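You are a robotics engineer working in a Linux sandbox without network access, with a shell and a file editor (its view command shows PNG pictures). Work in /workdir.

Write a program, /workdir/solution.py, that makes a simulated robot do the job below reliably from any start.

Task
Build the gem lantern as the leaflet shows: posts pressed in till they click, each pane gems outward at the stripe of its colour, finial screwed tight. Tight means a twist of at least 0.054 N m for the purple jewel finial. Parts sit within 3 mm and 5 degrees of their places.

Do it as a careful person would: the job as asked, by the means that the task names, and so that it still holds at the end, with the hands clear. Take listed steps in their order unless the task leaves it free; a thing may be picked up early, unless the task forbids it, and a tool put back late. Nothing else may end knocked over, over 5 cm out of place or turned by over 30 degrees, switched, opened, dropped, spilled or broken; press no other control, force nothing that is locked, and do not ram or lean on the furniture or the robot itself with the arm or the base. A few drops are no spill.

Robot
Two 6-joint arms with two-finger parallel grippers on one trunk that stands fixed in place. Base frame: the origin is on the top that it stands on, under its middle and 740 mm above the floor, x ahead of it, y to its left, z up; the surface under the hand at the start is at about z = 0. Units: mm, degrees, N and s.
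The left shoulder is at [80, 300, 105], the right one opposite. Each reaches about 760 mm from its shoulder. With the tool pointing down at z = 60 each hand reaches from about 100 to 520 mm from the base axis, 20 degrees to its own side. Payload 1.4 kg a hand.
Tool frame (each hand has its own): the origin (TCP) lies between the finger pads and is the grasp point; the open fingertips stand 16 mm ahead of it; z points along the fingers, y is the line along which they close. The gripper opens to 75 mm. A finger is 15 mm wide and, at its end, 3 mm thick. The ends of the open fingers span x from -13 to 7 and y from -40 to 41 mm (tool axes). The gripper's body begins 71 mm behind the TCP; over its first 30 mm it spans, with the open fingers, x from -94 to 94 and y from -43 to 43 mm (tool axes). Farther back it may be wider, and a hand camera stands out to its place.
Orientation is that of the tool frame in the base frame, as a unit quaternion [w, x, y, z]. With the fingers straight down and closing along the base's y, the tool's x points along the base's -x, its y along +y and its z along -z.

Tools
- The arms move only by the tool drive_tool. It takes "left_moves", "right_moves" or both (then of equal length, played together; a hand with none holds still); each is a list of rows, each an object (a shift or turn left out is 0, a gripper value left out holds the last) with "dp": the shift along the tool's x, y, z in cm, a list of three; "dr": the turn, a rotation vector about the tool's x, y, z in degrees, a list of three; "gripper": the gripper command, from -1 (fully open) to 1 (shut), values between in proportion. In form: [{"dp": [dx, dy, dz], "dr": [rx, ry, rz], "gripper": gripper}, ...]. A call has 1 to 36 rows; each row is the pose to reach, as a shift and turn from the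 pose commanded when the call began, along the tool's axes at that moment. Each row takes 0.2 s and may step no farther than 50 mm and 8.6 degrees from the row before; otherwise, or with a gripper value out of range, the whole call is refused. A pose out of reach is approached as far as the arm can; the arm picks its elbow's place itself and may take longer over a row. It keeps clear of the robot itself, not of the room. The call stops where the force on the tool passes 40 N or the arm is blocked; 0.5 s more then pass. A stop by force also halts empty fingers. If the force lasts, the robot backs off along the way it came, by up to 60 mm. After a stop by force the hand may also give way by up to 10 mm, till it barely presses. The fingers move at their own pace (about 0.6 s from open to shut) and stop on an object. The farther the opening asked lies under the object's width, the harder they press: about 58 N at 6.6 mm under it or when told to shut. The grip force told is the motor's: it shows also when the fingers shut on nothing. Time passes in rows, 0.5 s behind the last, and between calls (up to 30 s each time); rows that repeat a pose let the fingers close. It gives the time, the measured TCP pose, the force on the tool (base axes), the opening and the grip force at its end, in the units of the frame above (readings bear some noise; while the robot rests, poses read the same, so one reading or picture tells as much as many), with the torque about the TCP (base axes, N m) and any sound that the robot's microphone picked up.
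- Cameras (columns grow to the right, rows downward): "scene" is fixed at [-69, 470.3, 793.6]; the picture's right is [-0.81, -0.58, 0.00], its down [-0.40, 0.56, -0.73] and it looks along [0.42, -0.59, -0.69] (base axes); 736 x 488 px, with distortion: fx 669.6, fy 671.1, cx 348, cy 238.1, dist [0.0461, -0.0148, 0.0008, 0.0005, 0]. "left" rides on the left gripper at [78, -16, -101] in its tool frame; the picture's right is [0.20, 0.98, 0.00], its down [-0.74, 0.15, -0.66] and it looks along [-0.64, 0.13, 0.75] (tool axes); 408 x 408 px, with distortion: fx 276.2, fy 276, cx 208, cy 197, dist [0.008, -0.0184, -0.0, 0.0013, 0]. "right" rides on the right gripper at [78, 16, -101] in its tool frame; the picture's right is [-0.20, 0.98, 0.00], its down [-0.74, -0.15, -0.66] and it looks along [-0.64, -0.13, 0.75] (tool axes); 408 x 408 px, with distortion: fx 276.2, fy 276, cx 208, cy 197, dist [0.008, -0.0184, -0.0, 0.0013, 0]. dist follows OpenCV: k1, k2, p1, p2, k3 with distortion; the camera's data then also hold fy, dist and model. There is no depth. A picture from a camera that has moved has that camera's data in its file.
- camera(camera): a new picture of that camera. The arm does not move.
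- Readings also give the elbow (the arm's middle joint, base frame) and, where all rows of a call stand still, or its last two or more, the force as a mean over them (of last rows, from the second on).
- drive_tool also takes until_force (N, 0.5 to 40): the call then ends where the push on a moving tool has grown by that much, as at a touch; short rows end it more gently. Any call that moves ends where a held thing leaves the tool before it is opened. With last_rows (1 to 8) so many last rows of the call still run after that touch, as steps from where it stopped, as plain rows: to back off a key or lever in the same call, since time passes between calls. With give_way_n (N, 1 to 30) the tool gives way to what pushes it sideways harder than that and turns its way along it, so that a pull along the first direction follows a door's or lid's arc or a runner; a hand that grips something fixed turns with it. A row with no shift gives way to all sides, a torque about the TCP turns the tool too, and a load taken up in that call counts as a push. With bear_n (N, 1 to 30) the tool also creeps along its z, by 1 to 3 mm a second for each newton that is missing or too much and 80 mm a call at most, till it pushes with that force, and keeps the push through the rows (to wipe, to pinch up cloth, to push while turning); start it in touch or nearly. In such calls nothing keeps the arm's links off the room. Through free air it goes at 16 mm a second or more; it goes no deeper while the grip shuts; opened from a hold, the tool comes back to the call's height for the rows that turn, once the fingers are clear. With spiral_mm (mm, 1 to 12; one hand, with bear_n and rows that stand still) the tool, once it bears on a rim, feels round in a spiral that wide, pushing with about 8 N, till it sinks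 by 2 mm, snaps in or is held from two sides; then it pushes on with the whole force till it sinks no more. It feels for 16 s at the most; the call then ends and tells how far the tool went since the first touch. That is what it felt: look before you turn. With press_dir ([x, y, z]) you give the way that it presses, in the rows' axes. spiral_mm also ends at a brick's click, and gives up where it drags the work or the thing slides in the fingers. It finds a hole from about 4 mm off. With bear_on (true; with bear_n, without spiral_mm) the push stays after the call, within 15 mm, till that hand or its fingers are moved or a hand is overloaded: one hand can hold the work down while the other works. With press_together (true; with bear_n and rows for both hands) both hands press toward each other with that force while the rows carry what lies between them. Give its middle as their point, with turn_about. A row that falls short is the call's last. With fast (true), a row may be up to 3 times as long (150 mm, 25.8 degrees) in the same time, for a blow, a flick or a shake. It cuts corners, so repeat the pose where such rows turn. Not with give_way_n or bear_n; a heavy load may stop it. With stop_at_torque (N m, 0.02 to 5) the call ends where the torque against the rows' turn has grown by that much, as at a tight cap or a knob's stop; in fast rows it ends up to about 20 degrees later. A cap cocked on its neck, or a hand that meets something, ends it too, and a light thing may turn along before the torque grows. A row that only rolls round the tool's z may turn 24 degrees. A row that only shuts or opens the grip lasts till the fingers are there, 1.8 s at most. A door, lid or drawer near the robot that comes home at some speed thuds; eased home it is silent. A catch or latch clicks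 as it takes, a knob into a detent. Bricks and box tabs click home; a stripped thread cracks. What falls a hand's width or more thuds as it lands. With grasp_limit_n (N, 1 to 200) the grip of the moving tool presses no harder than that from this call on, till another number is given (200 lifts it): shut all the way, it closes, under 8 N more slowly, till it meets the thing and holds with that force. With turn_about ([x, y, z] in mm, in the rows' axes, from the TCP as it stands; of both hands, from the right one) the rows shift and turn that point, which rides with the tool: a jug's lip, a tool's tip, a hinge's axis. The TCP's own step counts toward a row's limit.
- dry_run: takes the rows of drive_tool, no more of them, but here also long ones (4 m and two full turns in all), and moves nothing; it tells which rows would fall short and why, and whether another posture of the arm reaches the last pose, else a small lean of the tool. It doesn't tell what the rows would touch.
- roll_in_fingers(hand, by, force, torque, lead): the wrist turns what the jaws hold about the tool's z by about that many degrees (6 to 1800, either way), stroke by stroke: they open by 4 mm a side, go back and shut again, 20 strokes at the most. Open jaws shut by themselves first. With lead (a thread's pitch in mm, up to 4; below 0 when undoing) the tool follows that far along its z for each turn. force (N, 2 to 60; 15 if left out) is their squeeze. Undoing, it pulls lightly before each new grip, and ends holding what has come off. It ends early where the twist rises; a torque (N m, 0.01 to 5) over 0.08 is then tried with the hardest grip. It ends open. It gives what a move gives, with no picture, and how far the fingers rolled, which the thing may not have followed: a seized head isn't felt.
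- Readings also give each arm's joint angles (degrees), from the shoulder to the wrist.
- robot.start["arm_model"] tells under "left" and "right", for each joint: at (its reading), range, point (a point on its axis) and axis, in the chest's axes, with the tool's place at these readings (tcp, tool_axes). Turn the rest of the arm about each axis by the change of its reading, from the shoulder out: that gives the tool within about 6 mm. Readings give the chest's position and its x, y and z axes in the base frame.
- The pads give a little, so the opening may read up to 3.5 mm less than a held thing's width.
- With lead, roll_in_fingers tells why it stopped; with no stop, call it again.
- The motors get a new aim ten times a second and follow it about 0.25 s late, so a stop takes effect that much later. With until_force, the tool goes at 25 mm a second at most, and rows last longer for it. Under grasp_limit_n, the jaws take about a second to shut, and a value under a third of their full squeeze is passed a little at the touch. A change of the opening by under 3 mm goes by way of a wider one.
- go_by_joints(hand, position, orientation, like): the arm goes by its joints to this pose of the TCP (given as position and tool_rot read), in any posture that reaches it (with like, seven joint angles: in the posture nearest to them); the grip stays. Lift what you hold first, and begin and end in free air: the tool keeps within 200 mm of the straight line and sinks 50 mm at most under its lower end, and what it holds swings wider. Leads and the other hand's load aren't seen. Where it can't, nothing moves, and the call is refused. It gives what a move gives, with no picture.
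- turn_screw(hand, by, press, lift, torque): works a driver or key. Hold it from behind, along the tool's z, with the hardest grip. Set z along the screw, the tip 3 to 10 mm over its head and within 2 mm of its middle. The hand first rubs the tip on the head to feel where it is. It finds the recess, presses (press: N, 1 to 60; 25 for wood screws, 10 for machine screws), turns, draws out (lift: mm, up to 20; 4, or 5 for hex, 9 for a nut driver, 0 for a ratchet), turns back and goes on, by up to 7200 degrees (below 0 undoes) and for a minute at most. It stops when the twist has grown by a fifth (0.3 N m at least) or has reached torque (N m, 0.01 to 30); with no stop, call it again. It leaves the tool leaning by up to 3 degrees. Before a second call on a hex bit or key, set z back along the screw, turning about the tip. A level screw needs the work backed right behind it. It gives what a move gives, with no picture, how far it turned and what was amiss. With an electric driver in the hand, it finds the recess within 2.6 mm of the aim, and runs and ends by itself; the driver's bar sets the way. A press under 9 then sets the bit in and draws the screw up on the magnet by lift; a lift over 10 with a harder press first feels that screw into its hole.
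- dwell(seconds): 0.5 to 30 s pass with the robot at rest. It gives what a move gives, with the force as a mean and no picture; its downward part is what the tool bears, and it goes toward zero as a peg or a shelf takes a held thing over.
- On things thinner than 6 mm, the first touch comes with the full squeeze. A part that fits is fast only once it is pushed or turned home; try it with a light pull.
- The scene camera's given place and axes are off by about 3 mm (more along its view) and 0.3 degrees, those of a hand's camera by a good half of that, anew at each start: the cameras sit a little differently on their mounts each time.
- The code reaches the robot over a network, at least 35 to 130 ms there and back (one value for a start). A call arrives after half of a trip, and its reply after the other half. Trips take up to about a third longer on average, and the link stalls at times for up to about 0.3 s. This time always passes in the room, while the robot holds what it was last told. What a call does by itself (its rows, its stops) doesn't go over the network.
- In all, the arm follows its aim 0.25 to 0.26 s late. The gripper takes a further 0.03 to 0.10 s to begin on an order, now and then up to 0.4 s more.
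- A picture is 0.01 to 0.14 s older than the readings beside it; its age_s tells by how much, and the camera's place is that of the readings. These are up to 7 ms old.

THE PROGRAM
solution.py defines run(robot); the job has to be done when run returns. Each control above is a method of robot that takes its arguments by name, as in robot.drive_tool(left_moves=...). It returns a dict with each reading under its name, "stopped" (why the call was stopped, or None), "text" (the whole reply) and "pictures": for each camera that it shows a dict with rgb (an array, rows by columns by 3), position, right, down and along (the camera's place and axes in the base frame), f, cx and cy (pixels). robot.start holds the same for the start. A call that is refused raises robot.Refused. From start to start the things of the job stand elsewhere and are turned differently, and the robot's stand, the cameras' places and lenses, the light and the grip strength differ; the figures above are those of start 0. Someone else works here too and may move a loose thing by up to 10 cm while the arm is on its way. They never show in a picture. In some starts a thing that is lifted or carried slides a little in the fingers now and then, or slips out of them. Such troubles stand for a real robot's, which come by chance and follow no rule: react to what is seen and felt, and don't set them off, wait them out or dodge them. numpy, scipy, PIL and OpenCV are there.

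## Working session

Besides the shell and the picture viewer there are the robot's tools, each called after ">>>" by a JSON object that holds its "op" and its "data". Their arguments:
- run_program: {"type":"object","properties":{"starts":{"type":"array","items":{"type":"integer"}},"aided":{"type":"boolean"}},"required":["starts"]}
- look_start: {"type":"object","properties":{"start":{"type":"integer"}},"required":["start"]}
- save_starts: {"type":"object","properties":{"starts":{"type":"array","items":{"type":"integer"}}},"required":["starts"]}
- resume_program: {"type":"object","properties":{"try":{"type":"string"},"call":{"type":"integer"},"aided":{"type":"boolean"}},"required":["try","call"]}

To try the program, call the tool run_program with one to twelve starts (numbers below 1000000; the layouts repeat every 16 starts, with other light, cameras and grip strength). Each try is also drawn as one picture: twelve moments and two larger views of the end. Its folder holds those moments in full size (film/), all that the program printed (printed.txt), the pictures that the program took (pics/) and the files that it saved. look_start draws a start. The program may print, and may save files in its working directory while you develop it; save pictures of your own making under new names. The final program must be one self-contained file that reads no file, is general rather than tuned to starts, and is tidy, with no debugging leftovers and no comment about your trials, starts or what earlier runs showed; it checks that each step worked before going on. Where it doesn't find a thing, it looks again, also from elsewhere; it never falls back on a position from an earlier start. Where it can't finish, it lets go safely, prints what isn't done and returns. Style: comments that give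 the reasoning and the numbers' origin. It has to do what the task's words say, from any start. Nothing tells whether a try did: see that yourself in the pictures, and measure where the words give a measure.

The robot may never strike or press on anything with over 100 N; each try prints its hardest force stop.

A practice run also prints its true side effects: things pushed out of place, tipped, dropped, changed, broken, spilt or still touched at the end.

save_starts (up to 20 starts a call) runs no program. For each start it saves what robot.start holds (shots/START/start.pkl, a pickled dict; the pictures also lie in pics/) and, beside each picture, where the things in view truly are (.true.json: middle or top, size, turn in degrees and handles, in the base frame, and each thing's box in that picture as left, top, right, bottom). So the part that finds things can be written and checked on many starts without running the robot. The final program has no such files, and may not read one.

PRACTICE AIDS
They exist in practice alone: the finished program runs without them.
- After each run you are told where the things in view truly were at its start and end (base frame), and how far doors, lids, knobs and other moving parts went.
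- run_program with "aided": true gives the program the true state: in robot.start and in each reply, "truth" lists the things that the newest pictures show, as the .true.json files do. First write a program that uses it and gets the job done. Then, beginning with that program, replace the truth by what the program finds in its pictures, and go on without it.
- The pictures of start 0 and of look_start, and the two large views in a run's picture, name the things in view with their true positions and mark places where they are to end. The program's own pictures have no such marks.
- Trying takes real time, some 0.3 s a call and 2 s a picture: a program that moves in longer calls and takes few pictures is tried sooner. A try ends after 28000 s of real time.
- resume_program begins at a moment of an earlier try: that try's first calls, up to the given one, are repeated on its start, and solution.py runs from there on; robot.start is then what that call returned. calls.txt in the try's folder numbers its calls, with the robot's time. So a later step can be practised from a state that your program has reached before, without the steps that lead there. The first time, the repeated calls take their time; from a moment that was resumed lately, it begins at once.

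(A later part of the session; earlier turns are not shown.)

```bash
cd /workdir; cat src/30_vision.py src/40_world.py
```

```text
# ---------------------------------------------------------------- pictures

class Picture:
    """One picture with its lens."""

    def __init__(self, camera, data):
        self.camera = camera
        self.rgb = np.asarray(data["rgb"])
        self.size = np.array(self.rgb.shape[1::-1])
        self.focal = np.array([data["f"], data.get("fy", data["f"])])
        self.centre = np.array([data["cx"], data["cy"]])
        self.lens = np.array(data.get("dist", np.zeros(5)), float)
        u, _, vt = np.linalg.svd(np.array([data["right"], data["down"], data["along"]]).T)
        self.told = shift(data["position"])
        self.told[:3, :3] = u @ vt
        self.smooth = cv2.GaussianBlur(self.rgb.astype(np.float32), (0, 0), 0.7)
        self.tone = log_colour(self.smooth)

    def pixel(self, points):
        """Where points given in the camera's frame appear."""
        xy = points[..., :2] / np.maximum(points[..., 2:], 1.0)
        x, y = xy[..., 0], xy[..., 1]
        k1, k2, p1, p2, k3 = self.lens
        r2 = np.minimum(x * x + y * y, 2.0)
        radial = 1 + r2 * (k1 + r2 * (k2 + r2 * k3))
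        xy2 = np.clip(2 * x * y, -2, 2)
        skew = np.stack([p1 * xy2 + p2 * (r2 + np.minimum(2 * x * x, 4)),
                         p2 * xy2 + p1 * (r2 + np.minimum(2 * y * y, 4))], -1)
        return self.centre + self.focal * (xy * radial[..., None] + skew)

    def rays(self, pixels):
        """Directions in the camera's frame, scaled to a depth of 1."""
        pixels = np.asarray(pixels, float).reshape(-1, 2)
        rays = np.c_[(pixels - self.centre) / self.focal, np.ones(len(pixels))]
        for _ in range(3):
            rays[:, :2] += (pixels - self.pixel(rays)) / self.focal
        return rays

    def holds(self, pixels, margin=3):
        return ((pixels >= margin) & (pixels <= self.size - 1 - margin)).all(-1)


def sample(image, pixels):
    """Image values at a 2-D array of pixel positions."""
    return cv2.remap(image, pixels.astype(np.float32), None, cv2.INTER_LINEAR,
                     borderMode=cv2.BORDER_REPLICATE)


def cast(scene, eye, rays):
    """What each ray meets first in a list of (shape, pose): distance, body, solid, face, paint."""
    depth = np.full(len(rays), np.inf)
    met = np.full((len(rays), 4), -1)
    met[:, 3] = PAINTS.index("room")
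    length2 = (rays**2).sum(1)
    for body, (shape, pose) in enumerate(scene):
        origin, local = (eye - at(pose)) @ pose[:3, :3], rays @ pose[:3, :3]
        for number, solid in enumerate(shape.solids):
            toward = solid.middle - origin
            near = np.flatnonzero(toward @ toward - (local @ toward)**2 / length2 < solid.radius**2)
            if not len(near):
                continue
            rate = local[near] @ solid.planes[:, :3].T + 1e-12
            reach = -(solid.planes[:, :3] @ origin + solid.planes[:, 3]) / rate
            entries = np.where(rate < 0, reach, -np.inf)
            entry = entries.max(1)
            hit = ((entry < np.where(rate > 0, reach, np.inf).min(1)) & (entry > 0)
                   & (entry < depth[near]))
            depth[near[hit]] = entry[hit]
            met[near[hit]] = (body, number, 0, solid.paint)
            met[near[hit], 2] = entries.argmax(1)[hit]
    return depth, met


class Edges:
    """The edges that one body of a scene should show, and the steps in the picture near them."""

    MISS = 0.08  # weight of "this edge does not show" against a clear step's weight of 1

    def __init__(self, picture, camera, scene, body):
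        shape, pose = scene[body]
        self.picture = picture
        sight = carry(inv(pose), at(camera)) - shape.point
        first, second = (sight * shape.first).sum(1) > 0, (sight * shape.second).sum(1) > 0
        sharp = (shape.first * shape.second).sum(1) < 0.85
        to_camera = inv(camera) @ pose
        local = carry(to_camera, shape.point)
        pixel = picture.pixel(local)
        along = picture.pixel(carry(to_camera, shape.point + shape.along)) - pixel
        stride = np.ceil(3.5 / np.maximum(norm(along) * shape.spacing, 0.05)).astype(int)
        keep = np.flatnonzero(((first != second) | (first & sharp)) & (local[:, 2] > 25)
                              & picture.holds(pixel) & (shape.rank % stride == stride // 2))
        across = unit(along[keep]) @ np.array([[0, 1], [-1, 0]])
        sides = np.vstack([pixel[keep] - 1.3 * across, pixel[keep] + 1.3 * across, pixel[keep]])
        depth, met = cast(scene, at(camera), picture.rays(sides) @ camera[:3, :3].T)
        before, after, _ = np.split(met, 3)
        own = [(side[:, 0] == body) & (side[:, 1] == shape.solid[keep]) for side in (before, after)]
        robot = PAINTS.index("robot")
        shows = ((own[0] | own[1]) & (before != after).any(1)
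                 & (np.split(depth, 3)[2] > local[keep, 2] - 0.6)
                 & (before[:, 3] != robot) & (after[:, 3] != robot))
        keep = keep[shows]
        self.count = len(keep)
        self.pixel, self.across = pixel[keep], across[shows]
        self.change = PAINT_TONE[after[shows, 3]] - PAINT_TONE[before[shows, 3]]
        self.clear = norm(self.change) > 0.5
        # Pixels across the edge for each mm of shift and each degree of turn about the middle.
        points = carry(pose, shape.point[keep])
        push = np.stack([((picture.pixel(carry(inv(camera), points + 0.1 * axis)) - self.pixel)
                          * self.across).sum(1) / 0.1 for axis in np.eye(3)], 1)
        self.centre = carry(pose, shape.middle)
        self.rate = np.c_[push, np.radians(np.cross(points - self.centre, push))]
        # Points of one edge share its error of about 0.3 px and 0.15 mm, so each counts for less.
        mates = np.bincount(shape.line[keep], minlength=1)[shape.line[keep]]
        self.variance = 0.3**2 + (0.3**2 + (0.15 * norm(push))**2) * (1 + mates) / 2
        self.vote = np.where(self.clear, 1.0, 0.6) / np.sqrt(1 + mates / 4)
        self.offset = self.strength = None

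    def search(self, span):
        """Finds the best steps in colour within span pixels to both sides of each point."""
        steps = np.arange(-span - 2, span + 2.01, 0.5)
        line = self.pixel[:, None] + steps[None, :, None] * self.across[:, None]
        aside = (self.across @ np.array([[0, 1], [-1, 0]]))[:, None]
        colours = sum(sample(self.picture.smooth, line + k * aside) for k in (-1.2, 0, 1.2)) / 3
        slope = norm(colours[:, 4:-2] - colours[:, 2:-4])
        tone = log_colour(colours)
        change = (tone[:, 6:] - tone[:, :-6])[:, 1:-1]
        agree = np.maximum((unit(change) * unit(self.change)[:, None]).sum(2), 0)
        wanted = np.minimum(0.45 * norm(self.change), 0.5)[:, None] + 1e-6
        strength = np.where(self.clear[:, None], np.minimum(norm(change) / wanted, 1) * agree**2,
                            np.clip(norm(change) / 0.15 - 0.2, 0, 0.8))
        low, peak, high = slope[:, :-2], slope[:, 1:-1], slope[:, 2:]
        strength *= (peak > low) & (peak >= high) & self.picture.holds(line[:, 4:-4], 1)
        offset = steps[4:-4] + 0.25 * (high - low) / np.maximum(2 * peak - low - high, 1e-3)
        best = np.argsort(-strength, axis=1)[:, :3 + int(span / 6)]
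        self.strength = np.take_along_axis(strength, best, 1)
        self.offset = np.clip(np.take_along_axis(offset, best, 1), -99, 99)

    def _kernel(self, moves, blur):
        miss = self.offset - (moves @ self.rate.T)[..., None]
        return self.strength * np.exp(-0.5 * np.minimum((miss / blur)**2, 40))

    def score(self, moves, blur):
        return np.log1p(self._kernel(moves, blur).max(-1) / self.MISS) @ self.vote

    def share(self, move):
        """The part of the edges that the picture shows where this move puts them."""
        found = self._kernel(move, 0.9).max(-1) > 0.2
        return float(found @ self.vote / self.vote.sum())

    def evidence(self, move, blur):
        """Normal equations for the move, each step weighted by how near this move comes to it."""
        kernel = self._kernel(move, blur)
        weight = kernel / (self.MISS + kernel.sum(1, keepdims=True)) / self.variance[:, None]
        weight /= max(1.0, blur)**2
        return (self.rate.T * weight.sum(1)) @ self.rate, self.rate.T @ (weight * self.offset).sum(1)

    def best_move(self, mean, spread, wide):
        """The most likely move under a normal prior. A wide search starts from many draws."""
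        stiffness = np.linalg.inv(spread + 1e-8 * np.eye(6))
        starts, blurs = [np.zeros(6)], [1.2, 0.8, 0.6, 0.6]
        if wide:
            doubt = np.sqrt(((self.rate @ spread) * self.rate).sum(1))
            self.search(int(np.clip(3 * np.percentile(doubt, 80), 5, 70)))
            blur = np.clip(np.median(doubt) / 3.5, 1.2, 6)
            draws = np.random.default_rng(0).multivariate_normal(mean, 1.3 * spread, 900,
                                                                 check_valid="ignore")
            scores = np.hstack([self.score(some, blur) for some in np.split(draws, 9)])
            starts += list(draws[np.argsort(-scores)[:12]])
            blurs = list(np.geomspace(blur, 0.6, 9))
        else:
            self.search(5)
        moves = []
        for move in starts:
            for blur in blurs:
                information, pull = self.evidence(move, blur)
                move = np.linalg.solve(information + stiffness, pull + stiffness @ mean)
            moves.append(move)
        return max(moves, key=lambda move: self.score(move, 0.9)
                   - 0.5 * (move - mean) @ stiffness @ (move - mean))


# ---------------------------------------------------------------- what is where

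class Part:
    """A loose piece. Its pose is kept relative to the board, a hand, or the part it stands on."""

    def __init__(self, name, kind, shape):
        self.name, self.kind, self.shape = name, kind, shape
        self.anchor = None
        self.hand = None
        self.base = None
        self.built = False


class World:
    """A Kalman filter over the errors of arms and cameras and over the places of the parts.

    The readings are some degrees off, mostly by constant joint offsets. Every picture that shows
    the board refines these errors; parts are then measured in the same picture.
    """

    # Standard deviations: mm and degrees for poses, degrees for joints.
    PRIORS = {"foot": [25, 25, 8, 0.8, 0.8, 0.5], "offset": [0.5, 1, 1.5, 4, 2, 3],
              "sag": [0, 0.3, 0.5, 0.5, 0.6, 0], "play": [0.1, 0.04, 0.04, 0.08, 0.08, 0.08],
              "mount": [1.2, 1.2, 2.5, 0.25, 0.25, 0.25]}
    SCENE_PRIOR = [6, 6, 8, 0.5, 0.5, 0.5]

    def __init__(self, robot):
        self.robot = robot
        self.stand = np.eye(4)  # the robot's base frame in the board's frame
        self.plinth = Part("plinth", "plinth", PLINTH)
        self.candle = Part("candle", "candle", CANDLE)
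        self.posts = [Part(f"post {k + 1}", "post", POST) for k in range(4)]
        self.panes = {c: Part(c + " pane", "pane", pane_shape(c)) for c in STRIPE_YAW}
        self.roof = Part("roof", "roof", ROOF)
        self.finial = Part("finial", "finial", FINIAL)
        self.leaflet = Part("leaflet", "leaflet", LEAFLET)
        self.parts = [self.plinth, self.candle, *self.posts, *self.panes.values(), self.roof,
                      self.finial, self.leaflet]
        names = ["scene", *itertools.product(HANDS, self.PRIORS), *self.parts]
        self.slot = {name: np.arange(6 * k, 6 * k + 6) for k, name in enumerate(names)}
        self.state = np.zeros(6 * len(names))
        self.spread = np.zeros((len(self.state),) * 2)
        self.told, self.joints, self.width, self.mount = {}, {}, {}, {}
        self.reply = None
        self.hear(robot.start)
        self._reset("scene", self.SCENE_PRIOR)
        for hand in HANDS:
            self.mount[hand] = inv(self.told[hand]) @ Picture(hand, robot.start["pictures"][hand]).told
            for name, sigma in self.PRIORS.items():
                self._reset((hand, name), sigma)
            # However far the hand is turned from its reading, its tip is only millimetres off.
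            rates = self._rates(lambda state, hand=hand: self.tool(hand, state),
                                self._arm_slots(hand), at(self.told[hand]))[:3]
            gain = self.spread @ rates.T
            self.spread -= gain @ np.linalg.solve(rates @ gain + 9.0**2 * np.eye(3), gain.T)

    def hear(self, reply):
        """Takes in the readings of a reply."""
        self.reply = reply
        for hand in HANDS:
            w, x, y, z = reply[hand + "_tool_rot"]
            self.told[hand] = shift(reply[hand + "_position"])
            self.told[hand][:3, :3] = Rotation.from_quat([x, y, z, w]).as_matrix()
            self.joints[hand] = np.delete(np.array(reply[hand + "_joint angles"], float), 2)
            self._refine_joints(hand, self.told[hand])
            self.width[hand] = reply[hand + "_width"]
        return reply

    def _refine_joints(self, hand, told):
        # Joint readings are rounded to 0.1 degrees (0.7 mm at the hand); poses are finer.
        joints = inverse(hand, told)
        if np.abs(joints - self.joints[hand]).max() < 2:
            self.joints[hand] = joints

    def _reset(self, name, sigma):
        slot = self.slot[name]
        self.state[slot] = self.spread[slot, :] = self.spread[:, slot] = 0
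        self.loosen(name, sigma)

    def loosen(self, name, sigma):
        """Admits that something may have changed by about this much."""
        self.spread[self.slot[name], self.slot[name]] += np.square(sigma)

    def moved(self, hand, strained=False):
        """Joint play is new after each move; links also bend while the hand presses."""
        self._reset((hand, "play"), np.array(self.PRIORS["play"]) * (4 if strained else 1))
        self.loosen((hand, "offset"), [0.01] * 6)

    def _arm_slots(self, hand):
        return np.hstack([self.slot[hand, name] for name in self.PRIORS])

    def _joint_error(self, hand, joints, state):
        offset, sag, play = (state[self.slot[hand, name]] for name in ("offset", "sag", "play"))
        lean = np.zeros(np.shape(joints))
        lean[..., 1:4] = np.cumsum(joints[..., 1:4], -1)
        lean[..., 4] = joints[..., 4] - 90
        return offset + play + sag * np.sin(np.radians(lean))

    def _foot(self, hand, state):
        return self.stand @ pivot(ARM_FOOT * [1, SIDE[hand], 0], nudge(state[self.slot[hand, "foot"]]))

    def links(self, hand, joints=None, state=None):
        """True link frames at these joint readings."""
        state = self.state if state is None else state
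        joints = self.joints[hand] if joints is None else np.asarray(joints, float)
        foot = self._foot(hand, state)
        return [foot @ frame
                for frame in link_frames(hand, joints + self._joint_error(hand, joints, state))]

    def tool(self, hand, state=None):
        return self.links(hand, None, state)[-1]

    def joints_for(self, hand, tool):
        """The joint readings at which the tool truly stands at a pose (or a stack of them)."""
        true = inverse(hand, inv(self._foot(hand, self.state)) @ tool)
        first = true - self._joint_error(hand, true, self.state)
        return true - self._joint_error(hand, first, self.state)

    def camera(self, picture, state=None):
        state = self.state if state is None else state
        if picture.camera == "scene":
            return self.stand @ picture.told @ nudge(state[self.slot["scene"]])
        hand = picture.camera
        return self.tool(hand, state) @ self.mount[hand] @ nudge(state[self.slot[hand, "mount"]])

    def pose(self, part, state=None):
        """A part's pose in the board's frame; None stands for the board."""
        if part is None:
            return np.eye(4)
        state = self.state if state is None else state
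        own = nudge(state[self.slot[part]])
        if part.hand:
            return self.tool(part.hand, state) @ own @ part.anchor
        return self.pose(part.base, state) @ pivot(at(part.anchor), own) @ part.anchor

    def grasp(self, part):
        """The tool's pose in the frame of the part that it holds."""
        return inv(self.pose(part)) @ self.tool(part.hand)

    def put(self, part, pose, sigma, base=None):
        """Believes a part to rest at a pose; sigma is along and about the axes of its base."""
        part.anchor, part.hand, part.base = inv(self.pose(base)) @ pose, None, base
        self._reset(part, sigma)

    def attach(self, part, hand, grasp, sigma):
        """Believes a part to be held; sigma is along and about the tool's axes."""
        part.anchor, part.hand, part.base = inv(grasp), hand, None
        self._reset(part, sigma)

    def forget(self, part):
        part.anchor = part.hand = part.base = None

    def known(self):
        return [part for part in self.parts if part.anchor is not None]

    def _rates(self, pose_at, slots, centre):
        """How a pose moves (mm at the centre, degrees) for each unit of the state."""
        rates = np.zeros((6, len(self.state)))
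        back = inv(pose_at(self.state))
        for index in slots:
            if self.spread[index, index] > 0:
                state = self.state.copy()
                state[index] += 0.01
                change = pose_at(state) @ back
                rates[:3, index] = (carry(change, centre) - centre) / 0.01
                rates[3:, index] = np.degrees(change[[2, 0, 1], [1, 2, 0]]) / 0.01
        return rates

    def scene(self, camera):
        """Shapes and poses of the board, the known parts, and the robot as it may hide them."""
        scene = [(BOARD, np.eye(4))] + [(part.shape, self.pose(part)) for part in self.known()]
        for hand in HANDS:
            frames = self.links(hand)
            scene += [(FINGER_MASK[side], frames[-1] @ shift(0, side * self.width[hand] / 2, 0))
                      for side in (-1, 1)] + [(PALM_MASK, frames[-1])]
            scene += list(zip(LINK_MASKS[:2] if hand == camera else LINK_MASKS, frames))
            if hand != camera:
                scene.append((WRIST_MASK, frames[-1]))
        return scene

    def measure(self, picture, part=None, least=0.55):
        """Matches a part (or the board) to a picture.

        Returns the share of its expected edges that were found, or None if too few are in view.
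        The estimate changes only where that share is at least `least`.
        """
        body = 0 if part is None else 1 + self.known().index(part)
        slots = [self.slot["scene"] if picture.camera == "scene" else self._arm_slots(picture.camera)]
        link = part
        while link:
            slots += [self.slot[link]] + ([self._arm_slots(link.hand)] if link.hand else [])
            link = link.base
        prior = self.state.copy()
        for step in range(4):
            camera = self.camera(picture)
            edges = Edges(picture, camera, self.scene(picture.camera), body)
            if edges.count < 12:
                self.state = prior
                return None

            def seen(state, camera=camera):
                return camera @ inv(self.camera(picture, state)) @ self.pose(part, state)

            rates = self._rates(seen, np.unique(np.hstack(slots)), edges.centre)
            spread = rates @ self.spread @ rates.T
            mean = rates @ (prior - self.state)
            move = edges.best_move(mean, spread, wide=step == 0)
            information, pull = edges.evidence(move, 0.6)
            gain = self.spread @ rates.T @ np.linalg.inv(np.eye(6) + information @ spread)
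            self.state = prior + gain @ (pull - information @ mean)
            if np.abs(edges.rate @ move).max() < 1.0:
                break
        share = edges.share(move)
        if share >= least:
            self.spread = self.spread - gain @ information @ rates @ self.spread
            self.spread = (self.spread + self.spread.T) / 2
        else:
            self.state = prior
        return share

    def snap(self, camera):
        """A new picture."""
        picture = Picture(camera, self.robot.camera(camera=camera)["pictures"][camera])
        if camera == "scene":
            self.loosen("scene", [0.2, 0.2, 0.2, 0.01, 0.01, 0.01])
        else:
            self._refine_joints(camera, picture.told @ inv(self.mount[camera]))
        return picture

    def look(self, camera, *parts):
        """Takes a picture, measures the board and these parts in it; returns the parts' shares."""
        picture = self.snap(camera)
        self.measure(picture, self.plinth)
        self.measure(picture)
        return [self.measure(picture, part) for part in parts]
```

```bash
cd /workdir; cat src/50_room.py src/60_arm.py src/70_find.py src/75_scout.py
```

```text
# ---------------------------------------------------------------- keeping clear

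FULL_OPEN = 75.0
PARKED = np.array([-30.0, -40, 95, 70, 90, 0])  # hand high and drawn back, out of the way
PAD = 8.0  # the pads bear this far ahead of the TCP, halfway to the fingertips


def hold(point, yaw, pitch):
    """Tool poses with the pads at a point: yawed, and leaning forward from straight down."""
    return shift(point) @ yawed(yaw) @ about(1, 180.0 - np.asarray(pitch)) @ shift(0, 0, -PAD)


def hand_balls(hand, width):
    """The gripper, wrist and camera as rows of x, y, z and radius in the tool's frame."""
    corners = finger_corners(1)[1::4]
    balls = []
    for z in (16, 10, 3, -5, -14, -23, -32, -42, -52, -62, -71):
        back, thick = (np.interp(-z, -corners[:, 2], corners[:, k]) for k in (0, 1))
        xs = np.linspace(back, 7, int((7 - back) / 9) + 2)
        outline = [(x, thick) for x in xs] + [(x, y) for x in (back, 7) for y in (0, thick / 2)]
        balls += [(x, side * (width / 2 + y), z, 0) for x, y in outline for side in (-1, 1)]
    balls += [(x, y, -80, 14) for x in np.linspace(-84, -3, 5) for y in (-32, -11, 11, 32)]
    balls += [(-44, 0, z, r) for z, r in ((-110, 40), (-140, 34), (-170, 40))]
    balls += [(x, -SIDE[hand] * (x + 44) / 8, -112, 8) for x in range(-10, 75, 12)]
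    balls += [(86, -SIDE[hand] * 18, -111, 21)]
    return np.array(balls, float)


def outline_balls(shape):
    """A held part as points along its edges."""
    points = np.vstack([shape.corners, shape.point[shape.rank % 4 == 3]])
    points = np.unique(points.round(), axis=0)
    points = points[np.unique((points / 5).round(), axis=0, return_index=True)[1]]
    return np.c_[points, np.zeros(len(points))]


POST_BOX = block((-9, 9), (-9, 9), (0, POST_HEIGHT), "black")
ARM_BASE = lathe(8, [(48, -105), (48, 40)], "robot")
HEAD_POLE = [lathe(8, [(60, 0), (60, 75)], "robot"), block((-90, 25), (-25, 25), (0, 600), "robot")]
# Household things stand beyond the board's left end; the arms stay above them.
CLUTTER = block((-170, 380), (430, 680), (0, 110), "room")


class Obstacles:
    """What one hand must not touch, as the world is believed to be now."""

    def __init__(self, world, hand, ignore=(), parked=False):
        self.world, self.hand = world, hand
        solids = [(solid, np.eye(4)) for solid in [*BOARD.solids, CLUTTER]]
        solids += [(solid, world.stand) for solid in HEAD_POLE]
        solids += [(ARM_BASE, world.links(side)[0]) for side in HANDS]
        for part in world.known():
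            if part not in ignore and part.hand != hand:
                own = {"post": [POST_BOX], "plinth": PLINTH.solids[:1]}.get(part.kind, part.shape.solids)
                solids += [(solid, world.pose(part)) for solid in own]
        frames = world.links(OTHER[hand], PARKED if parked else None)
        for shape, pose in [*zip(LINK_MASKS[1:], frames[1:]), (WRIST_MASK, frames[-1]),
                            (PALM_MASK, frames[-1]), (PALM_MASK, frames[-1] @ shift(0, 0, 65))]:
            solids += [(solid, pose) for solid in shape.solids]
        self.solids = []
        for solid, pose in solids:
            corners = carry(pose, solid.corners)
            self.solids.append((solid.planes @ inv(pose), corners.min(0), corners.max(0)))

    def gap(self, poses, balls, enough=40.0):
        """For each pose, the least distance from these balls to anything (up to `enough`)."""
        points, radii = carry(poses, balls[:, :3]), balls[:, 3]
        gaps = np.minimum((points[..., 2] - radii).min(1), enough)
        low, high = (points - radii[:, None]).min(1), (points + radii[:, None]).max(1)
        for planes, box_low, box_high in self.solids:
            near = np.maximum(box_low - high, low - box_high).max(1) < gaps
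            if near.any():
                distance = (points[near] @ planes[:, :3].T + planes[:, 3]).max(2) - radii
                gaps[near] = np.minimum(gaps[near], distance.min(1))
        return gaps

    def hand_gap(self, joints, width):
        """For each row of joint angles, the hand's least distance to things or to its own arm.

        The latter counts threefold, since it is known much better.
        """
        frames = self.world.links(self.hand, joints)
        balls = hand_balls(self.hand, width)
        wrist_motor = np.array([[-42, 0, WRIST_LINK, 42.0], [0, 0, 0, 45]])
        gaps = np.minimum(self.gap(frames[-1], balls), self.gap(frames[3], wrist_motor))
        balls = balls[balls[:, 2] > -120]
        for frame, length, girth in ((frames[1], UPPER_ARM, 38), (frames[2], FOREARM - 60, 40)):
            local = carry(inv(frame) @ frames[-1], balls[:, :3])
            local[..., 2] -= np.clip(local[..., 2], 0, length)
            gaps = np.minimum(gaps, 3 * ((norm(local) - balls[:, 3]).min(1) - girth))
        return gaps


# ---------------------------------------------------------------- moving an arm

class Stuck(Exception):
    """A step could not be done."""


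# N m per degree, from pressing a fingertip on the plinth: a stiff shoulder and a soft wrist.
JOINT_STIFFNESS = np.radians([400, 400, 400, 10, 10, 10])
MM_PER_DEGREE = np.array([7, 7, 6, 4, 3, 2.5])  # roughly how far each joint moves the hand


def eased(count):
    """Fractions of the way for `count` rows that start and end slowly."""
    return (1 - np.cos(np.linspace(0, np.pi, count + 1)[1:])) / 2


def joint_path(corners):
    """Joint angles through some corners, about 9 mm of the hand's way apart, and that way."""
    corners = np.array(corners)
    run = np.r_[0, np.cumsum(norm(np.diff(corners, axis=0) * MM_PER_DEGREE) + 1e-6)]
    along = np.linspace(0, run[-1], int(run[-1] / 9) + 3)
    return np.stack([np.interp(along, run, column) for column in corners.T], 1), along


def raised(joints, by):
    """A posture with the hand higher up, by about 5 mm for each unit."""
    return np.clip(joints - by * np.array([0, 0.8, 0.1, 0.3, 0, 0]), *(JOINT_RANGE + [3, -3]).T)


class Arm:
    """Moves one hand to true poses, by way of the errors that the world has learned."""

    def __init__(self, world, hand):
        self.world, self.hand = world, hand
        self.aim = world.told[hand]  # the commanded pose, from which rows count
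        self.heard = ""

    def pose(self):
        return self.world.tool(self.hand)

    def width(self):
        return self.world.width[self.hand]

    def load(self):
        return next((part for part in self.world.parts if part.hand == self.hand), None)

    def force(self):
        reply = self.world.reply
        force = reply.get(self.hand + "_mean force", reply[self.hand + "_contact_force"])
        return self.world.stand[:3, :3] @ force

    def drive(self, aims, width=None, touching=False, **options):
        """Sends commanded poses as rows; returns why it was stopped, if it was.

        In free air the command is taken to be where the hand came to rest, so that the next move
        also makes up for what friction held back. While touching, the two differ on purpose.
        """
        stopped = None
        for first in range(0, len(aims), 36):
            steps = inv(self.aim) @ np.array(aims[first:first + 36])
            rows = [{"dp": (at(step) / 10).tolist(), "dr": rotvec(step).tolist()} for step in steps]
            if width is not None:
                rows[0]["gripper"] = float(np.clip(1 - 2 * width / FULL_OPEN, -1, 1))
            reply = self.world.hear(self.world.robot.drive_tool(**{self.hand + "_moves": rows}, **options))
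            self.heard += str(reply.get("heard", ""))
            stopped = reply["stopped"]
            self.aim = self.aim @ steps[-1]
            if stopped:
                break
        self.world.moved(self.hand, touching)
        if stopped or not touching:
            self.aim = self.world.told[self.hand]
        return stopped

    def grip(self, width, squeeze=None, touching=False, rows=3):
        options = {} if squeeze is None else {"grasp_limit_n": squeeze}
        self.drive([self.aim] * rows, width, touching, **options)

    def aim_for(self, pose, force=(0, 0, 0), point=None, torque=(0, 0, 0)):
        """The command that puts the tool at a true pose while it exerts a force at a point."""
        joints = self.world.joints_for(self.hand, pose)
        if joint_room(joints) < -1:
            raise Stuck(f"the {self.hand} hand can't reach {at(pose).round()}")
        frames = self.world.links(self.hand, joints)
        point = at(pose) if point is None else point
        mirror = -SIDE[self.hand]
        axes = ((2, mirror), (1, 1), (1, 1), (1, 1), (0, mirror), (2, mirror))
        effort = [sign * frame[:3, axis] @ (np.cross(point - at(frame), force) / 1000 + torque)
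                  for frame, (axis, sign) in zip(frames, axes)]
        return forward(self.hand, joints + effort / JOINT_STIFFNESS)

    def reachable(self, pose):
        """The pose, tipped outward about the fingertips as far as it takes to get that high."""
        tip = carry(pose, [0, 0, 2 * PAD])
        axis = unit(np.cross(tip - at(self.world.links(self.hand)[0]), UP))
        for angle in range(0, 40, 2):
            tipped = pivot(tip, turn(axis * angle)) @ pose
            if joint_room(self.world.joints_for(self.hand, tipped)) > 0.5:
                return tipped
        return pose

    def rows_to(self, goal, step, start=None):
        """Commands along a straight line, about `step` mm a row at the most."""
        start = self.aim if start is None else start
        way, spin = at(goal) - at(start), rotvec(goal @ inv(start))
        count = int(max(norm(way) / step, norm(spin) / 7.5) * np.pi / 2) + 1
        return [shift(way * t) @ pivot(at(start), turn(spin * t)) @ start for t in eased(count)]

    def line(self, pose, step=18.0, width=None, touching=False, **options):
        """Moves straight to a pose and rests there for two rows, for a steady picture and force."""
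        rows = self.rows_to(self.aim_for(pose), step)
        return self.drive(rows + rows[-1:] * 2, width, touching, **options)

    def settle(self, pose, point=(0, 0, 0), within=0.35):
        """Repeats a move in free air until friction leaves a point of the tool close enough."""
        for _ in range(4):
            self.line(pose)
            if norm(carry(self.pose(), point) - carry(pose, point)) < within:
                break

    def route(self, goal, width):
        """The first of some ever higher ways through joint space that keeps clear."""
        start = self.world.joints[self.hand]
        obstacles = Obstacles(self.world, self.hand)
        part = self.load()

        def gaps(path):
            gap = obstacles.hand_gap(path, width)
            if part:
                poses = self.world.links(self.hand, path)[-1] @ inv(self.world.grasp(part))
                gap = np.minimum(gap, obstacles.gap(poses, outline_balls(part.shape)))
            return gap

        ends = gaps(np.array([start, goal]))
        options = [[]]
        for by in (5, 10, 16, 24, 34):
            options += [[raised((start + goal) / 2, by)], [raised(start, by), raised(goal, by)]]
        options += [[raised(start, by), np.r_[start[0], PARKED[1:]], np.r_[goal[0], PARKED[1:]],
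                     raised(goal, by)] for by in (0, 12)]
        best = None
        for vias in options:
            path, along = joint_path([start, *vias, goal])
            # 20 mm all along, except that the way has to begin and end as near to things as it does.
            wanted = np.minimum(20, np.minimum(ends[0] - 2 + along / 12,
                                               ends[1] - 2 + along[::-1] / 12))
            gap = gaps(path)
            spare = (gap - wanted).min()
            if best is None or spare > best[0]:
                best = spare, path, gap.min()
            if spare >= 0:
                break
        if ends[1] < 0 or best[2] < min(3, ends.min() - 2):
            raise Stuck(f"the {self.hand} hand finds no clear way")
        return best[1]

    def travel(self, goal, width=None):
        """Goes through free air to a true pose or to joint angles."""
        if np.ndim(goal) == 2:
            goal = inverse(self.hand, self.aim_for(goal))
        return self.follow(self.route(goal, max(self.width(), width or 0)), width)

    def follow(self, path, width=None):
        """Plays a way through joint space as rows that speed up and slow down gently."""
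        poses = forward(self.hand, path)
        steps = inv(poses[:-1]) @ poses[1:]
        rows = np.r_[0, np.cumsum(np.max([norm(at(steps)) / 32, norm(rotvec(steps)) / 7,
                                          np.abs(np.diff(path, axis=0)).max(1) / 10], 0) + 1e-6)]
        speeds = np.r_[0.3, 0.65, np.ones(max(int(rows[-1]) - 1, 0)), 0.7, 0.4, 0.15]
        marks = np.cumsum(speeds) / speeds.sum() * rows[-1]
        aims = list(forward(self.hand, np.stack([np.interp(marks, rows, c) for c in path.T], 1)))
        return self.drive(aims + aims[-1:] * 2, width)

    def park(self):
        if np.abs(self.world.joints[self.hand] - PARKED).max() > 3:
            self.travel(PARKED)


# ---------------------------------------------------------------- finding things

def top_view(picture, camera, xs, ys, height):
    """The picture's log colours on a level plane, and where the picture covers that plane."""
    points = np.stack(np.broadcast_arrays(xs[:, None], ys[None, :], float(height)), -1)
    local = carry(inv(camera), points)
    pixels = picture.pixel(local)
    return sample(picture.tone, pixels), picture.holds(pixels) & (local[..., 2] > 30), points


def plinth_in(picture, camera):
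    """The plinth's pose in the camera's parent frame, from the pattern of its four stripes."""
    cell = 3.0
    xs, ys = np.arange(-300, 700, cell), np.arange(-700, 700, cell)
    tone, covered, _ = top_view(picture, camera, xs, ys, PLINTH_TOP)
    hue = tone[..., 1:] - cv2.blur(tone[..., 1:], (61, 61)) / 2
    maps = {}
    for colour in STRIPE_YAW:
        own = PAINT_TONE[PAINTS.index(colour), 1:] - [0.04, 0.1]
        likeness = np.clip(hue @ own / (own @ own) * 2 - 0.5, 0, 1) * (unit(hue) @ unit(own) > 0.85)
        maps[colour] = (likeness * covered).astype(np.float32)
    grid = np.stack(np.meshgrid(*[np.arange(-30, 31) * cell] * 2, indexing="ij"), -1)
    best = (0.0, None)
    for yaw in range(0, 360, 6):
        total = 0
        for colour, side in STRIPE_YAW.items():
            u, v = np.moveaxis(np.abs(grid @ yawed(yaw + side)[:2, :2] - [57, 0]), -1, 0)
            stripe, around = (u < 7) & (v < 30), (u < 16) & (v < 42)
            kernel = stripe / stripe.sum() - (around & ~stripe) / (around & ~stripe).sum()
            total = total + np.maximum(cv2.filter2D(maps[colour], -1, kernel), 0)
        i, j = np.unravel_index(total.argmax(), total.shape)
        if total[i, j] > best[0]:
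            best = total[i, j], shift(xs[i], ys[j], PLINTH_TOP) @ yawed(yaw)
    return best[1] if best[0] > 1.3 else None


def grid(*axes):
    """All combinations of some lists of values, one flat array for each list."""
    return [values.ravel() for values in np.meshgrid(*axes, indexing="ij")]


class Scout:
    """Looks: gets its bearings, finds the parts and measures them from close by."""

    def __init__(self, world, arms):
        self.world, self.arms = world, arms

    def sweep(self):
        """Pictures of the whole table, with the raised arms swung to ever other sides."""
        yield self.world.snap("scene")
        for heading, hand in itertools.product((-60, 40), HANDS):
            arm = self.arms[hand]
            arm.follow(joint_path([self.world.joints[hand], np.r_[heading, PARKED[1:]]])[0])
            yield self.world.snap("scene")

    def get_bearings(self):
        """Finds the board by its plinth and learns the errors of both arms there."""
        world = self.world
        for hand, arm in self.arms.items():
            start = world.joints[hand]
            arm.follow(joint_path([start, raised(start, 20), PARKED])[0], FULL_OPEN)
        home = shift(0, 0, PLINTH_TOP)
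        for picture in self.sweep():
            rough = plinth_in(picture, world.camera(picture))
            if rough is None:
                continue
            world.stand = home @ inv(rough) @ world.stand
            world.put(world.plinth, home, [12, 12, 0, 0, 0, 3])
            if (world.measure(picture, world.plinth) or 0) >= 0.55:
                break
        else:
            raise Stuck("the plinth is nowhere to be seen")
        world.stand = home @ inv(world.pose(world.plinth)) @ world.stand
        world.put(world.plinth, home, [0.3, 0.3, 0, 0, 0, 0.1])
        for post, y in zip(world.posts, RACK_Y):
            world.put(post, shift(RACK_X, y, RACK_TOP), [0.7, 0.7, 0.1, 0.3, 0.3, 1.5])
        for colour, y in zip(("blue", "yellow", "green", "red"), HOLDER_Y):
            world.put(world.panes[colour], shift(HOLDER_X, y, BOARD_TOP) @ yawed(180) @ about(1, 2.0),
                      [1, 1, 0.1, 0.1, 1.5, 0.7])
        world.put(world.leaflet, shift(215, 20, 0), [20, 50, 0, 0, 0, 5])
        world.measure(picture, world.plinth)
        world.measure(picture)
        for arm in self.arms.values():
            arm.park()
        for arm in self.arms.values():
            for distance, swing in ((220, 0), (150, 50), (130, -50)):
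                self.view(arm, world.plinth, distance, swing)
                world.look(arm.hand)
            arm.park()

    def viewpoint(self, hand, part, distance, swing):
        """The cost and the joint angles of a hand's best view of a part.

        The tool points at it from about this distance, `swing` degrees round from the arm's side.
        """
        world = self.world
        middle = carry(world.pose(part), part.shape.middle)
        toward = middle - at(world.links(hand)[0])
        yaws, pitches, extra = grid(np.arange(-90, 91, 15), np.arange(-20, 61, 10), (0, 40, 90, 150))
        poses = hold(middle, np.degrees(np.arctan2(toward[1], toward[0])) + yaws, pitches)
        at(poses)[:] -= (distance + extra)[:, None] * poses[:, :3, 2]
        joints = world.joints_for(hand, poses)
        cost = np.abs(yaws - swing) / 30 + np.abs(pitches) / 25 + extra / 30
        usable = np.flatnonzero(joint_room(joints) > 4)
        usable = usable[Obstacles(world, hand).hand_gap(joints[usable], FULL_OPEN) > min(distance / 4, 39)]
        if not len(usable):
            return np.inf, None
        others = [(other.shape, world.pose(other)) for other in world.known()
                  if other is not part and other.hand != hand]
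        for point in (middle, at(world.pose(part)) + 3 * UP):
            cost[usable] += 3 * (cast(others, point, at(poses[usable] @ world.mount[hand]) - point)[0] < 1)
        best = usable[cost[usable].argmin()]
        return cost[best], joints[best]

    def view(self, arm, part, distance, swing=0):
        joints = self.viewpoint(arm.hand, part, distance, swing)[1]
        if joints is None:
            raise Stuck(f"the {arm.hand} hand can't get a view of the {part.name}")
        arm.travel(joints, None if arm.load() else FULL_OPEN)
```

```bash
cd /workdir; cat src/80_plan.py src/85_handle.py; cat dev/harness.py
```

```text
# ---------------------------------------------------------------- choosing hands and grasps

class Grip:
    """How a kind of part is held.

    `points` are places for the pads (forward, up), `yaws` suit its faces, `opening` is what the
    fingers come and go with, `squeeze` is in N, and `lift` frees it from where it is kept.
    """

    def __init__(self, points, yaws, width, opening, squeeze, lift):
        self.yaws, self.width, self.opening = yaws, width, opening
        self.squeeze, self.lift = squeeze, lift
        variants = np.vstack([hold([ahead, 0, up], 0, np.arange(-60, 61, 5)) for ahead, up in points])
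        self.grasps = yawed(yaws)[:, None] @ variants


GRIPS = {"candle": Grip([(0, 23)], np.arange(0, 360, 15), 38, 54, 25, 30),
         "post": Grip([(0, 85)], np.arange(0, 360, 90), 18, 34, 200, 30),
         "pane": Grip([(0, 64), (-14, 66), (-22, 72), (12, 72), (0, 84)], np.array([-90, 90]),
                      3.5, 16, 200, 34),
         "roof": Grip([(0, 47)], np.arange(0, 360, 90), 26, 44, 200, 30),
         "finial": Grip([(0, 21)], np.arange(0, 360, 45), 24, 42, 20, 25)}
# A place for a part: its pose relative to a base part, and from how high above it is entered.
Spot = collections.namedtuple("Spot", "base pose lift")
Move = collections.namedtuple("Move", "cost hand grasp spot")
SLOT_LIFT = POST_HEIGHT + 8


def lift_of(part):
    """How far a part has to rise from where it is now."""
    return SLOT_LIFT if part.kind == "pane" and part.base else GRIPS[part.kind].lift


def lifted(pose, height, lean=0.0):
    """A part's pose some way above its rest.

    An upright hand can't reach as high as a pane has to go. The funnels let the pane lean as it
    enters; it is upright by the time a third of it is in the grooves.
    """
    return shift(UP * height) @ pose @ about(1, lean * np.clip((height - 60) / 40, 0, 1))


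def best_lean(world, hand, pose, lift, grasps):
    """For each grasp, the lean that serves best on the way up, and the joints' room with it."""
    leans = np.array([0, -4, 4, -8, 8, -12, 12, -15, 15] if lift > 60 else [0])
    heights = (0, 60, 100, lift) if lift > 60 else (0, lift)
    room = np.array([np.min([joint_room(world.joints_for(hand, lifted(pose, height, lean) @ grasps))
                             for height in heights], 0) for lean in leans])
    best = (np.minimum(room, 5).T - np.abs(leans) / 10).argmax(-1)
    return leans[best], np.choose(best, room)


def grasp_costs(world, part, pose, lift, ignore=()):
    """How awkward each hand, yaw and pitch is for a part at a pose; infinite where impossible."""
    grip = GRIPS[part.kind]
    grasps = grip.grasps.reshape(-1, 4, 4)
    tools = pose @ grasps
    costs = np.full((len(HANDS), len(tools)), np.inf)
    for cost, hand in zip(costs, HANDS):
        lean, room = best_lean(world, hand, pose, lift, grasps)
        usable = np.flatnonzero((room > 1) & (np.abs(tools[:, 2, 1]) < 0.4) & (tools[:, 2, 2] < -0.3))
        if len(usable):
            obstacles = Obstacles(world, hand, (part, *ignore), parked=True)
            joints = [world.joints_for(hand, shift(UP * z) @ tools[usable]) for z in (0, grip.lift)]
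            gap = np.min([obstacles.hand_gap(rows, grip.opening) for rows in joints], 0)
            awkward = (((180 - tilt_of(tools[usable])) / 45)**2 + 3 * np.abs(tools[usable, 2, 1])
                       + (lean[usable] / 20)**2 + np.maximum(60 - joints[0][:, 2], 0) / 60
                       + 2 / room[usable] + 2 / np.maximum(gap, 1))
            cost[usable] = np.where(gap > 1.5, awkward, np.inf)
    return costs.reshape(len(HANDS), len(grip.yaws), -1)


def best_move(part, here, there, spot, any_yaw):
    """The best one grasp for both ends of a move, given the costs at each of them."""
    grip = GRIPS[part.kind]
    total = here[:, :, None] + there[:, None]
    if not any_yaw:
        total[:, ~np.eye(len(grip.yaws), dtype=bool)] = np.inf
    hand, first, second, variant = np.unravel_index(total.argmin(), total.shape)
    return Move(total.min(), HANDS[hand], grip.grasps[first, variant],
                spot._replace(pose=spot.pose @ yawed(grip.yaws[second] - grip.yaws[first])))


def plan(world, part, goal, stops):
    """The cheapest chain of moves to a goal; the part may be set down at the stops on its way."""
    regrasp = 3.0  # cost of setting the part down and taking it anew
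    spots = [goal, *stops]

    @functools.cache
    def costs_at(k):
        return grasp_costs(world, part, world.pose(spots[k].base) @ spots[k].pose, spots[k].lift)

    order = itertools.count()
    queue = [(0.0, next(order), None, [])]
    done = set()
    while queue:
        total, _, here, moves = heapq.heappop(queue)
        if here == 0:
            return moves
        if here in done:
            continue
        done.add(here)
        costs = costs_at(here) if moves else grasp_costs(world, part, world.pose(part), lift_of(part))
        for k, spot in enumerate(spots):
            symmetric = part.kind != "pane" and tilt_of(spot.pose) < 1
            move = best_move(part, costs, costs_at(k), spot, symmetric)
            if np.isfinite(move.cost):
                heapq.heappush(queue, (total + move.cost + regrasp * (k > 0), next(order), k, moves + [move]))
            if k == 0 and move.cost < regrasp + 1:
                break
    return None


# ---------------------------------------------------------------- picking and placing

class Lost(Exception):
    """A part isn't where it was believed to be."""


class Transfer:
    """One hand takes one part to one spot."""

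    def __init__(self, world, arm, part, move):
        self.world, self.arm, self.part = world, arm, part
        self.grasp, self.spot, self.grip = move.grasp, move.spot, GRIPS[part.kind]
        self.held_width = None

    def goal(self):
        return self.world.pose(self.spot.base) @ self.spot.pose

    def run(self):
        self.pick()
        getattr(self, "seat_" + self.part.kind)()
        self.release()

    def over(self, grasp):
        """The tool's pose straight above a grasp, with the fingertips clear of the part's top."""
        pose = self.world.pose(self.part)
        top = carry(pose, self.part.shape.corners)[:, 2].max()
        depth = top - carry(pose @ grasp, [0, 0, 2 * PAD])[2]
        return self.arm.reachable(shift(UP * (depth + 12)) @ pose @ grasp)

    def pick(self):
        world, arm, part = self.world, self.arm, self.part
        arm.travel(self.over(self.grasp), self.grip.opening)
        world.look(arm.hand, part)
        arm.line(self.over(self.grasp))
        arm.line(world.pose(part) @ self.grasp, 10)
        world.look(arm.hand, part)
        arm.settle(world.pose(part) @ self.grasp, within=1.0)
        rest, lift = world.pose(part), lift_of(part)
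        arm.grip(0, self.grip.squeeze, touching=True, rows=6)
        self.held_width = arm.width()
        if abs(self.held_width - self.grip.width) > 4:
            raise Lost
        # Flat pads set the part's place between them; along them it stays where it was seen.
        error = inv(arm.pose()) @ rest @ self.grasp
        error = shift(at(error) * [1, 0, 1]) @ turn(rotvec(error) * [0, 1, 0])
        world.attach(part, arm.hand, self.grasp @ inv(error), [0.6, 0.3, 0.6, 0.5, 0.8, 0.7])
        lean = best_lean(world, arm.hand, rest, lift, world.grasp(part))[0]
        self.bring([lifted(rest, lift * t, lean) for t in eased(int(lift / 6) + 4)])

    def bring(self, poses, touching=False):
        """Leads the held part through poses, one to a row."""
        grasp = self.world.grasp(self.part)
        aims = [self.arm.aim_for(pose @ grasp) for pose in poses]
        self.arm.drive(self.arm.rows_to(aims[0], 6) + aims[1:] + aims[-1:] * 2, touching=touching)

    def hover(self, pose, *others):
        """Carries the part to a pose and looks how it sits in the fingers now."""
        world, arm = self.world, self.arm
        arm.travel(arm.reachable(pose @ world.grasp(self.part)))
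        world.loosen(self.part, [0.7, 0.1, 1.0, 0.1, 1.0, 0.1])
        world.look(arm.hand, *others, self.part)
        world.look("scene", self.part)

    def height(self):
        """How far the part is above its goal."""
        return at(self.world.pose(self.part))[2] - at(self.goal())[2]

    def lower(self, height, aside=(0, 0)):
        """Lowers the part gently; tells whether it got there without meeting anything."""
        pose = shift(aside, height) @ self.goal() @ self.world.grasp(self.part)
        self.arm.line(pose, 3, touching=True)
        print("     lower", height, inv(self.goal())[:3] @ self.world.pose(self.part)[:, 3], self.arm.force())
        return self.height() - height + self.arm.force()[2] / 3 < 3.5

    def align(self, height, aside=(0, 0)):
        grasp = self.world.grasp(self.part)
        self.arm.settle(shift(aside, height) @ self.goal() @ grasp, at(inv(grasp)), 0.7)

    def press(self, force):
        """Pushes the part straight down with a force, from where it touches."""
        arm = self.arm
        pose = lifted(self.goal(), min(self.height(), 2)) @ self.world.grasp(self.part)
        rows = arm.rows_to(arm.aim_for(pose, -force * UP, at(self.goal())), 3)
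        arm.drive(rows + rows[-1:] * 2 + arm.rows_to(arm.aim_for(pose), 4, rows[-1]), touching=True)

    def seat_candle(self):
        self.hover(lifted(self.goal(), RECESS_DEPTH + 14))
        self.align(RECESS_DEPTH + 4)
        self.world.look(self.arm.hand, self.part)
        self.align(RECESS_DEPTH + 3)
        for height in (4, 2, 0, -2, -4):
            if not self.lower(height):
                break

    def seat_post(self):
        arm = self.arm
        self.hover(lifted(self.goal(), TENON + 12))
        arm.heard = ""
        for attempt in range(4):
            self.align(TENON + 3)
            if self.lower(TENON - 3.5) and self.lower(TENON - 8):
                break
            self.align(TENON + 3)
            arm.drive([arm.aim] * 3, bear_n=4, spiral_mm=4,
                      press_dir=(-arm.pose()[2, :3]).tolist())
            if self.height() < TENON - 5:
                break
        self.lower(0.5)
        for force in (8, 14, 22):
            if "snap" not in arm.heard:
                self.press(force)

    def seat_pane(self):
        world, arm = self.world, self.arm
        lean = best_lean(world, arm.hand, self.goal(), SLOT_LIFT, world.grasp(self.part))[0]
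        self.hover(lifted(self.goal(), SLOT_LIFT + 3, lean))

        def cornered(side, height, tip, outward):
            corner = [0, side * 39.5, 0]
            return (lifted(self.goal(), height, lean) @ shift(0, side * outward, 0)
                    @ pivot(corner, about(0, -side * tip)))

        grasp = world.grasp(self.part)
        side = max((-1, 1), key=lambda side: joint_room(
            world.joints_for(arm.hand, cornered(side, 104, 6, -2.5) @ grasp)))
        arm.settle(cornered(side, 104, 6, -2.5) @ grasp, at(inv(grasp)), 0.8)
        keys = np.array([(104, 6, -2.5), (96, 6, -2.5), (96, 6, 4), (95, 0, 4), (84, 0, 0)])
        steps = np.linspace(0, 4, 17)
        self.bring([cornered(side, *(np.interp(t, range(5), key) for key in keys.T)) for t in steps], True)
        print("     in", inv(self.goal())[:3] @ self.world.pose(self.part)[:, 3], self.arm.force())
        world.look(arm.hand, self.part)
        self.bring([lifted(self.goal(), 84 - 80 * t, lean) for t in eased(18)], True)
        for height in (1, -1, -3):
            if not self.lower(height):
                break

    def release(self):
        world, arm, part = self.world, self.arm, self.part
        grasp = world.grasp(part)
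        arm.grip(self.grip.opening)
        world.put(part, self.goal(), [0.7, 0.7, 1, 0.7, 0.7, 1], self.spot.base)
        arm.line(self.over(grasp), 10)
        world.look(arm.hand, part)


class Builder:
    def __init__(self, robot):
        self.world = World(robot)
        self.arms = {hand: Arm(self.world, hand) for hand in HANDS}
        self.scout = Scout(self.world, self.arms)

    def install(self, part, goal, stops=()):
        while True:
            moves = plan(self.world, part, goal, stops)
            print("PLAN", part.name, [(m.hand, round(m.cost, 1), round(180 - tilt_of(m.grasp))) for m in moves])
            self.arms[OTHER[moves[0].hand]].park()
            Transfer(self.world, self.arms[moves[0].hand], part, moves[0]).run()
            if len(moves) == 1:
                part.built = True
                return


"""development wrapper: logs calls, pictures and beliefs"""
import glob,pickle,sys,os,time,types,traceback,json
import numpy as np
def load():
    src=''.join(open(f).read() for f in sorted(glob.glob('/workdir/src/*.py')))
    fn=os.path.abspath('all.py') if '/runs/' in os.getcwd() else '/workdir/tmp/all.py'
    open(fn,'w').write(src)
    m=types.ModuleType('sol');sys.modules['sol']=m;exec(compile(src,fn,'exec'),m.__dict__);return m
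S=load()
np.set_printoptions(precision=1,suppress=True,linewidth=200)
def fmt(P): return '%s r%s'%(S.at(P).round(1),np.r_[np.degrees(P[:2,2]),S.yaw_of(P)].round(1))
class Rec:
    def __init__(s,robot,start=None,n0=0):
        s.r=robot;s.start=start or robot.start;s.Refused=robot.Refused;s.n=n0;s.pics=[];s.log=[];s.world=None;s.truth={};s.open=None
        s.note(robot.start);s.t0=time.time();pickle.dump(s.start,open('start.pkl','wb'))
    def note(s,r):
        for t in r.get('truth') or []:
            if isinstance(t,dict) and 'name' in t: s.truth[t['name']]=t
    def flush(s):
        if s.open is not None:
            w=s.world;d=s.open;s.open=None
            d['cam']=w.camera(S.Picture(d['camera'],d['data']));d['parts']={p.name:w.pose(p) for p in w.known()};d['belief']=belief(w);d['stand']=w.stand.copy()
    def __getattr__(s,name):
        def call(**kw):
            s.flush()
            r=getattr(s.r,name)(**kw);s.n+=1;s.note(r)
            who='>'.join(f.name for f in traceback.extract_stack() if f.filename.endswith('all.py') and f.name not in('run','drive','snap','build','attempt'))
            s.log.append((s.n,name,kw,r))
            if name=='camera':
                c=kw['camera'];s.open=dict(n=s.n,camera=c,data=r['pictures'][c],truth=r.get('truth'),who=who);s.pics.append(s.open);print(s.n,'PIC',c,who)
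            else:
                h=kw.get('hand') or ('left' if 'left_moves' in kw else 'right')
                extra=[l for l in r['text'].split('\n') if not l.startswith(('left_','right_','chest','time_s','head','left joints','right joints'))]
                f=r.get(h+'_mean force',r[h+'_contact_force'])
                print(s.n,h[0].upper(),who,len(kw.get(h+'_moves',[])),{k:v for k,v in kw.items() if 'moves' not in k} or '','t%.0f'%r['time_s'],np.array(r[h+'_position']),'F',np.array(f),'w',r[h+'_width'],'g%.0f'%r[h+'_gripper_force'],r['stopped'] or '',' '.join(extra)[:300])
            return r
        return call
def belief(w):
    return dict(state=w.state.copy(),spread=w.spread.astype(np.float64),stand=w.stand.copy(),mount=dict(w.mount),told=dict(w.told),joints=dict(w.joints),width=dict(w.width),
        parts=[{k:(('part',v.name) if isinstance(v,S.Part) else v) for k,v in p.__dict__.items() if k!='shape'} for p in w.parts],
        extra={k:v for k,v in w.__dict__.items() if k in ('tint',)})
def restore(w,b):
    w.state=b['state'].copy();w.spread=b['spread'].copy();w.stand=b['stand'].copy();w.mount=dict(b['mount']);w.told=dict(b['told']);w.joints=dict(b['joints']);w.width=dict(b['width'])
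    for p,d in zip(w.parts,b['parts']): p.__dict__.update({k:([q for q in w.parts if q.name==v[1]][0] if isinstance(v,tuple) and v and v[0]=='part' else v) for k,v in d.items()})
    w.__dict__.update(b.get('extra',{}))
def instrument(rec):
    W=S.World;init=W.__init__;meas=W.measure
    def i2(self,robot): init(self,robot);rec.world=self
    def m2(self,picture,part=None,*a,**k):
        before=self.pose(part) if part else None;c0=self.camera(picture)
        sh=meas(self,picture,part,*a,**k)
        if sh is not None:
            print('      ',part.name if part else 'board','%.2f'%sh,(fmt(self.pose(part))+' sd%s'%np.sqrt(np.diag(self.spread)[self.slot[part]]) if part else ''),'dcam',S.at(self.camera(picture))-S.at(c0))
        return sh
    W.__init__=i2;W.measure=m2
def session(robot,body,start=None,n0=0):
    out=sys.stdout;sys.stdout=open('out.txt','w',1)
    rec=Rec(robot,start,n0);instrument(rec);c0=time.process_time()
    try: body(rec)
    except Exception: traceback.print_exc(file=sys.stdout);print(traceback.format_exc()[-400:],file=out)
    rec.flush();pickle.dump(dict(pics=rec.pics,log=rec.log),open('rec.pkl','wb'))
    print('calls',rec.n,'real %.0f'%(time.time()-rec.t0),'cpu %.0f'%(time.process_time()-c0),file=out)
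    sys.stdout=out
    for l in open('out.txt'):
        if l.startswith(('Not','Done','!')): print(l.rstrip()[:200])
def true_pose(rec,part):
    O=[t for n,t in rec.truth.items() if 'project board' in n][0]['centre']
    t=[t for n,t in rec.truth.items() if part.name in n]
    if t: return S.shift(np.array(t[0]['centre'])-[O[0]-35,O[1],0])@S.yawed(t[0]['yaw'])@S.shift(0,0,-t[0]['size'][2]/2)
def checkpoint(rec,name,arms):
    rec.flush();pickle.dump(dict(n=rec.n,belief=belief(rec.world),aims={h:a.aim for h,a in arms.items()},start=rec.start,truth=rec.truth),open(f'ck_{name}.pkl','wb'));print('CK',name,rec.n)
def resumed(robot,path,body):
    c=pickle.load(open(glob.glob('/workdir/runs/'+path)[0],'rb'))
    def b(rec):
        rec.truth={**c['truth'],**rec.truth}
        B=S.Builder(rec);restore(B.world,c['belief'])
        for h,a in B.arms.items(): a.aim=c['aims'][h]
        body(rec,B)
    session(robot,b,c['start'],c['n'])
```

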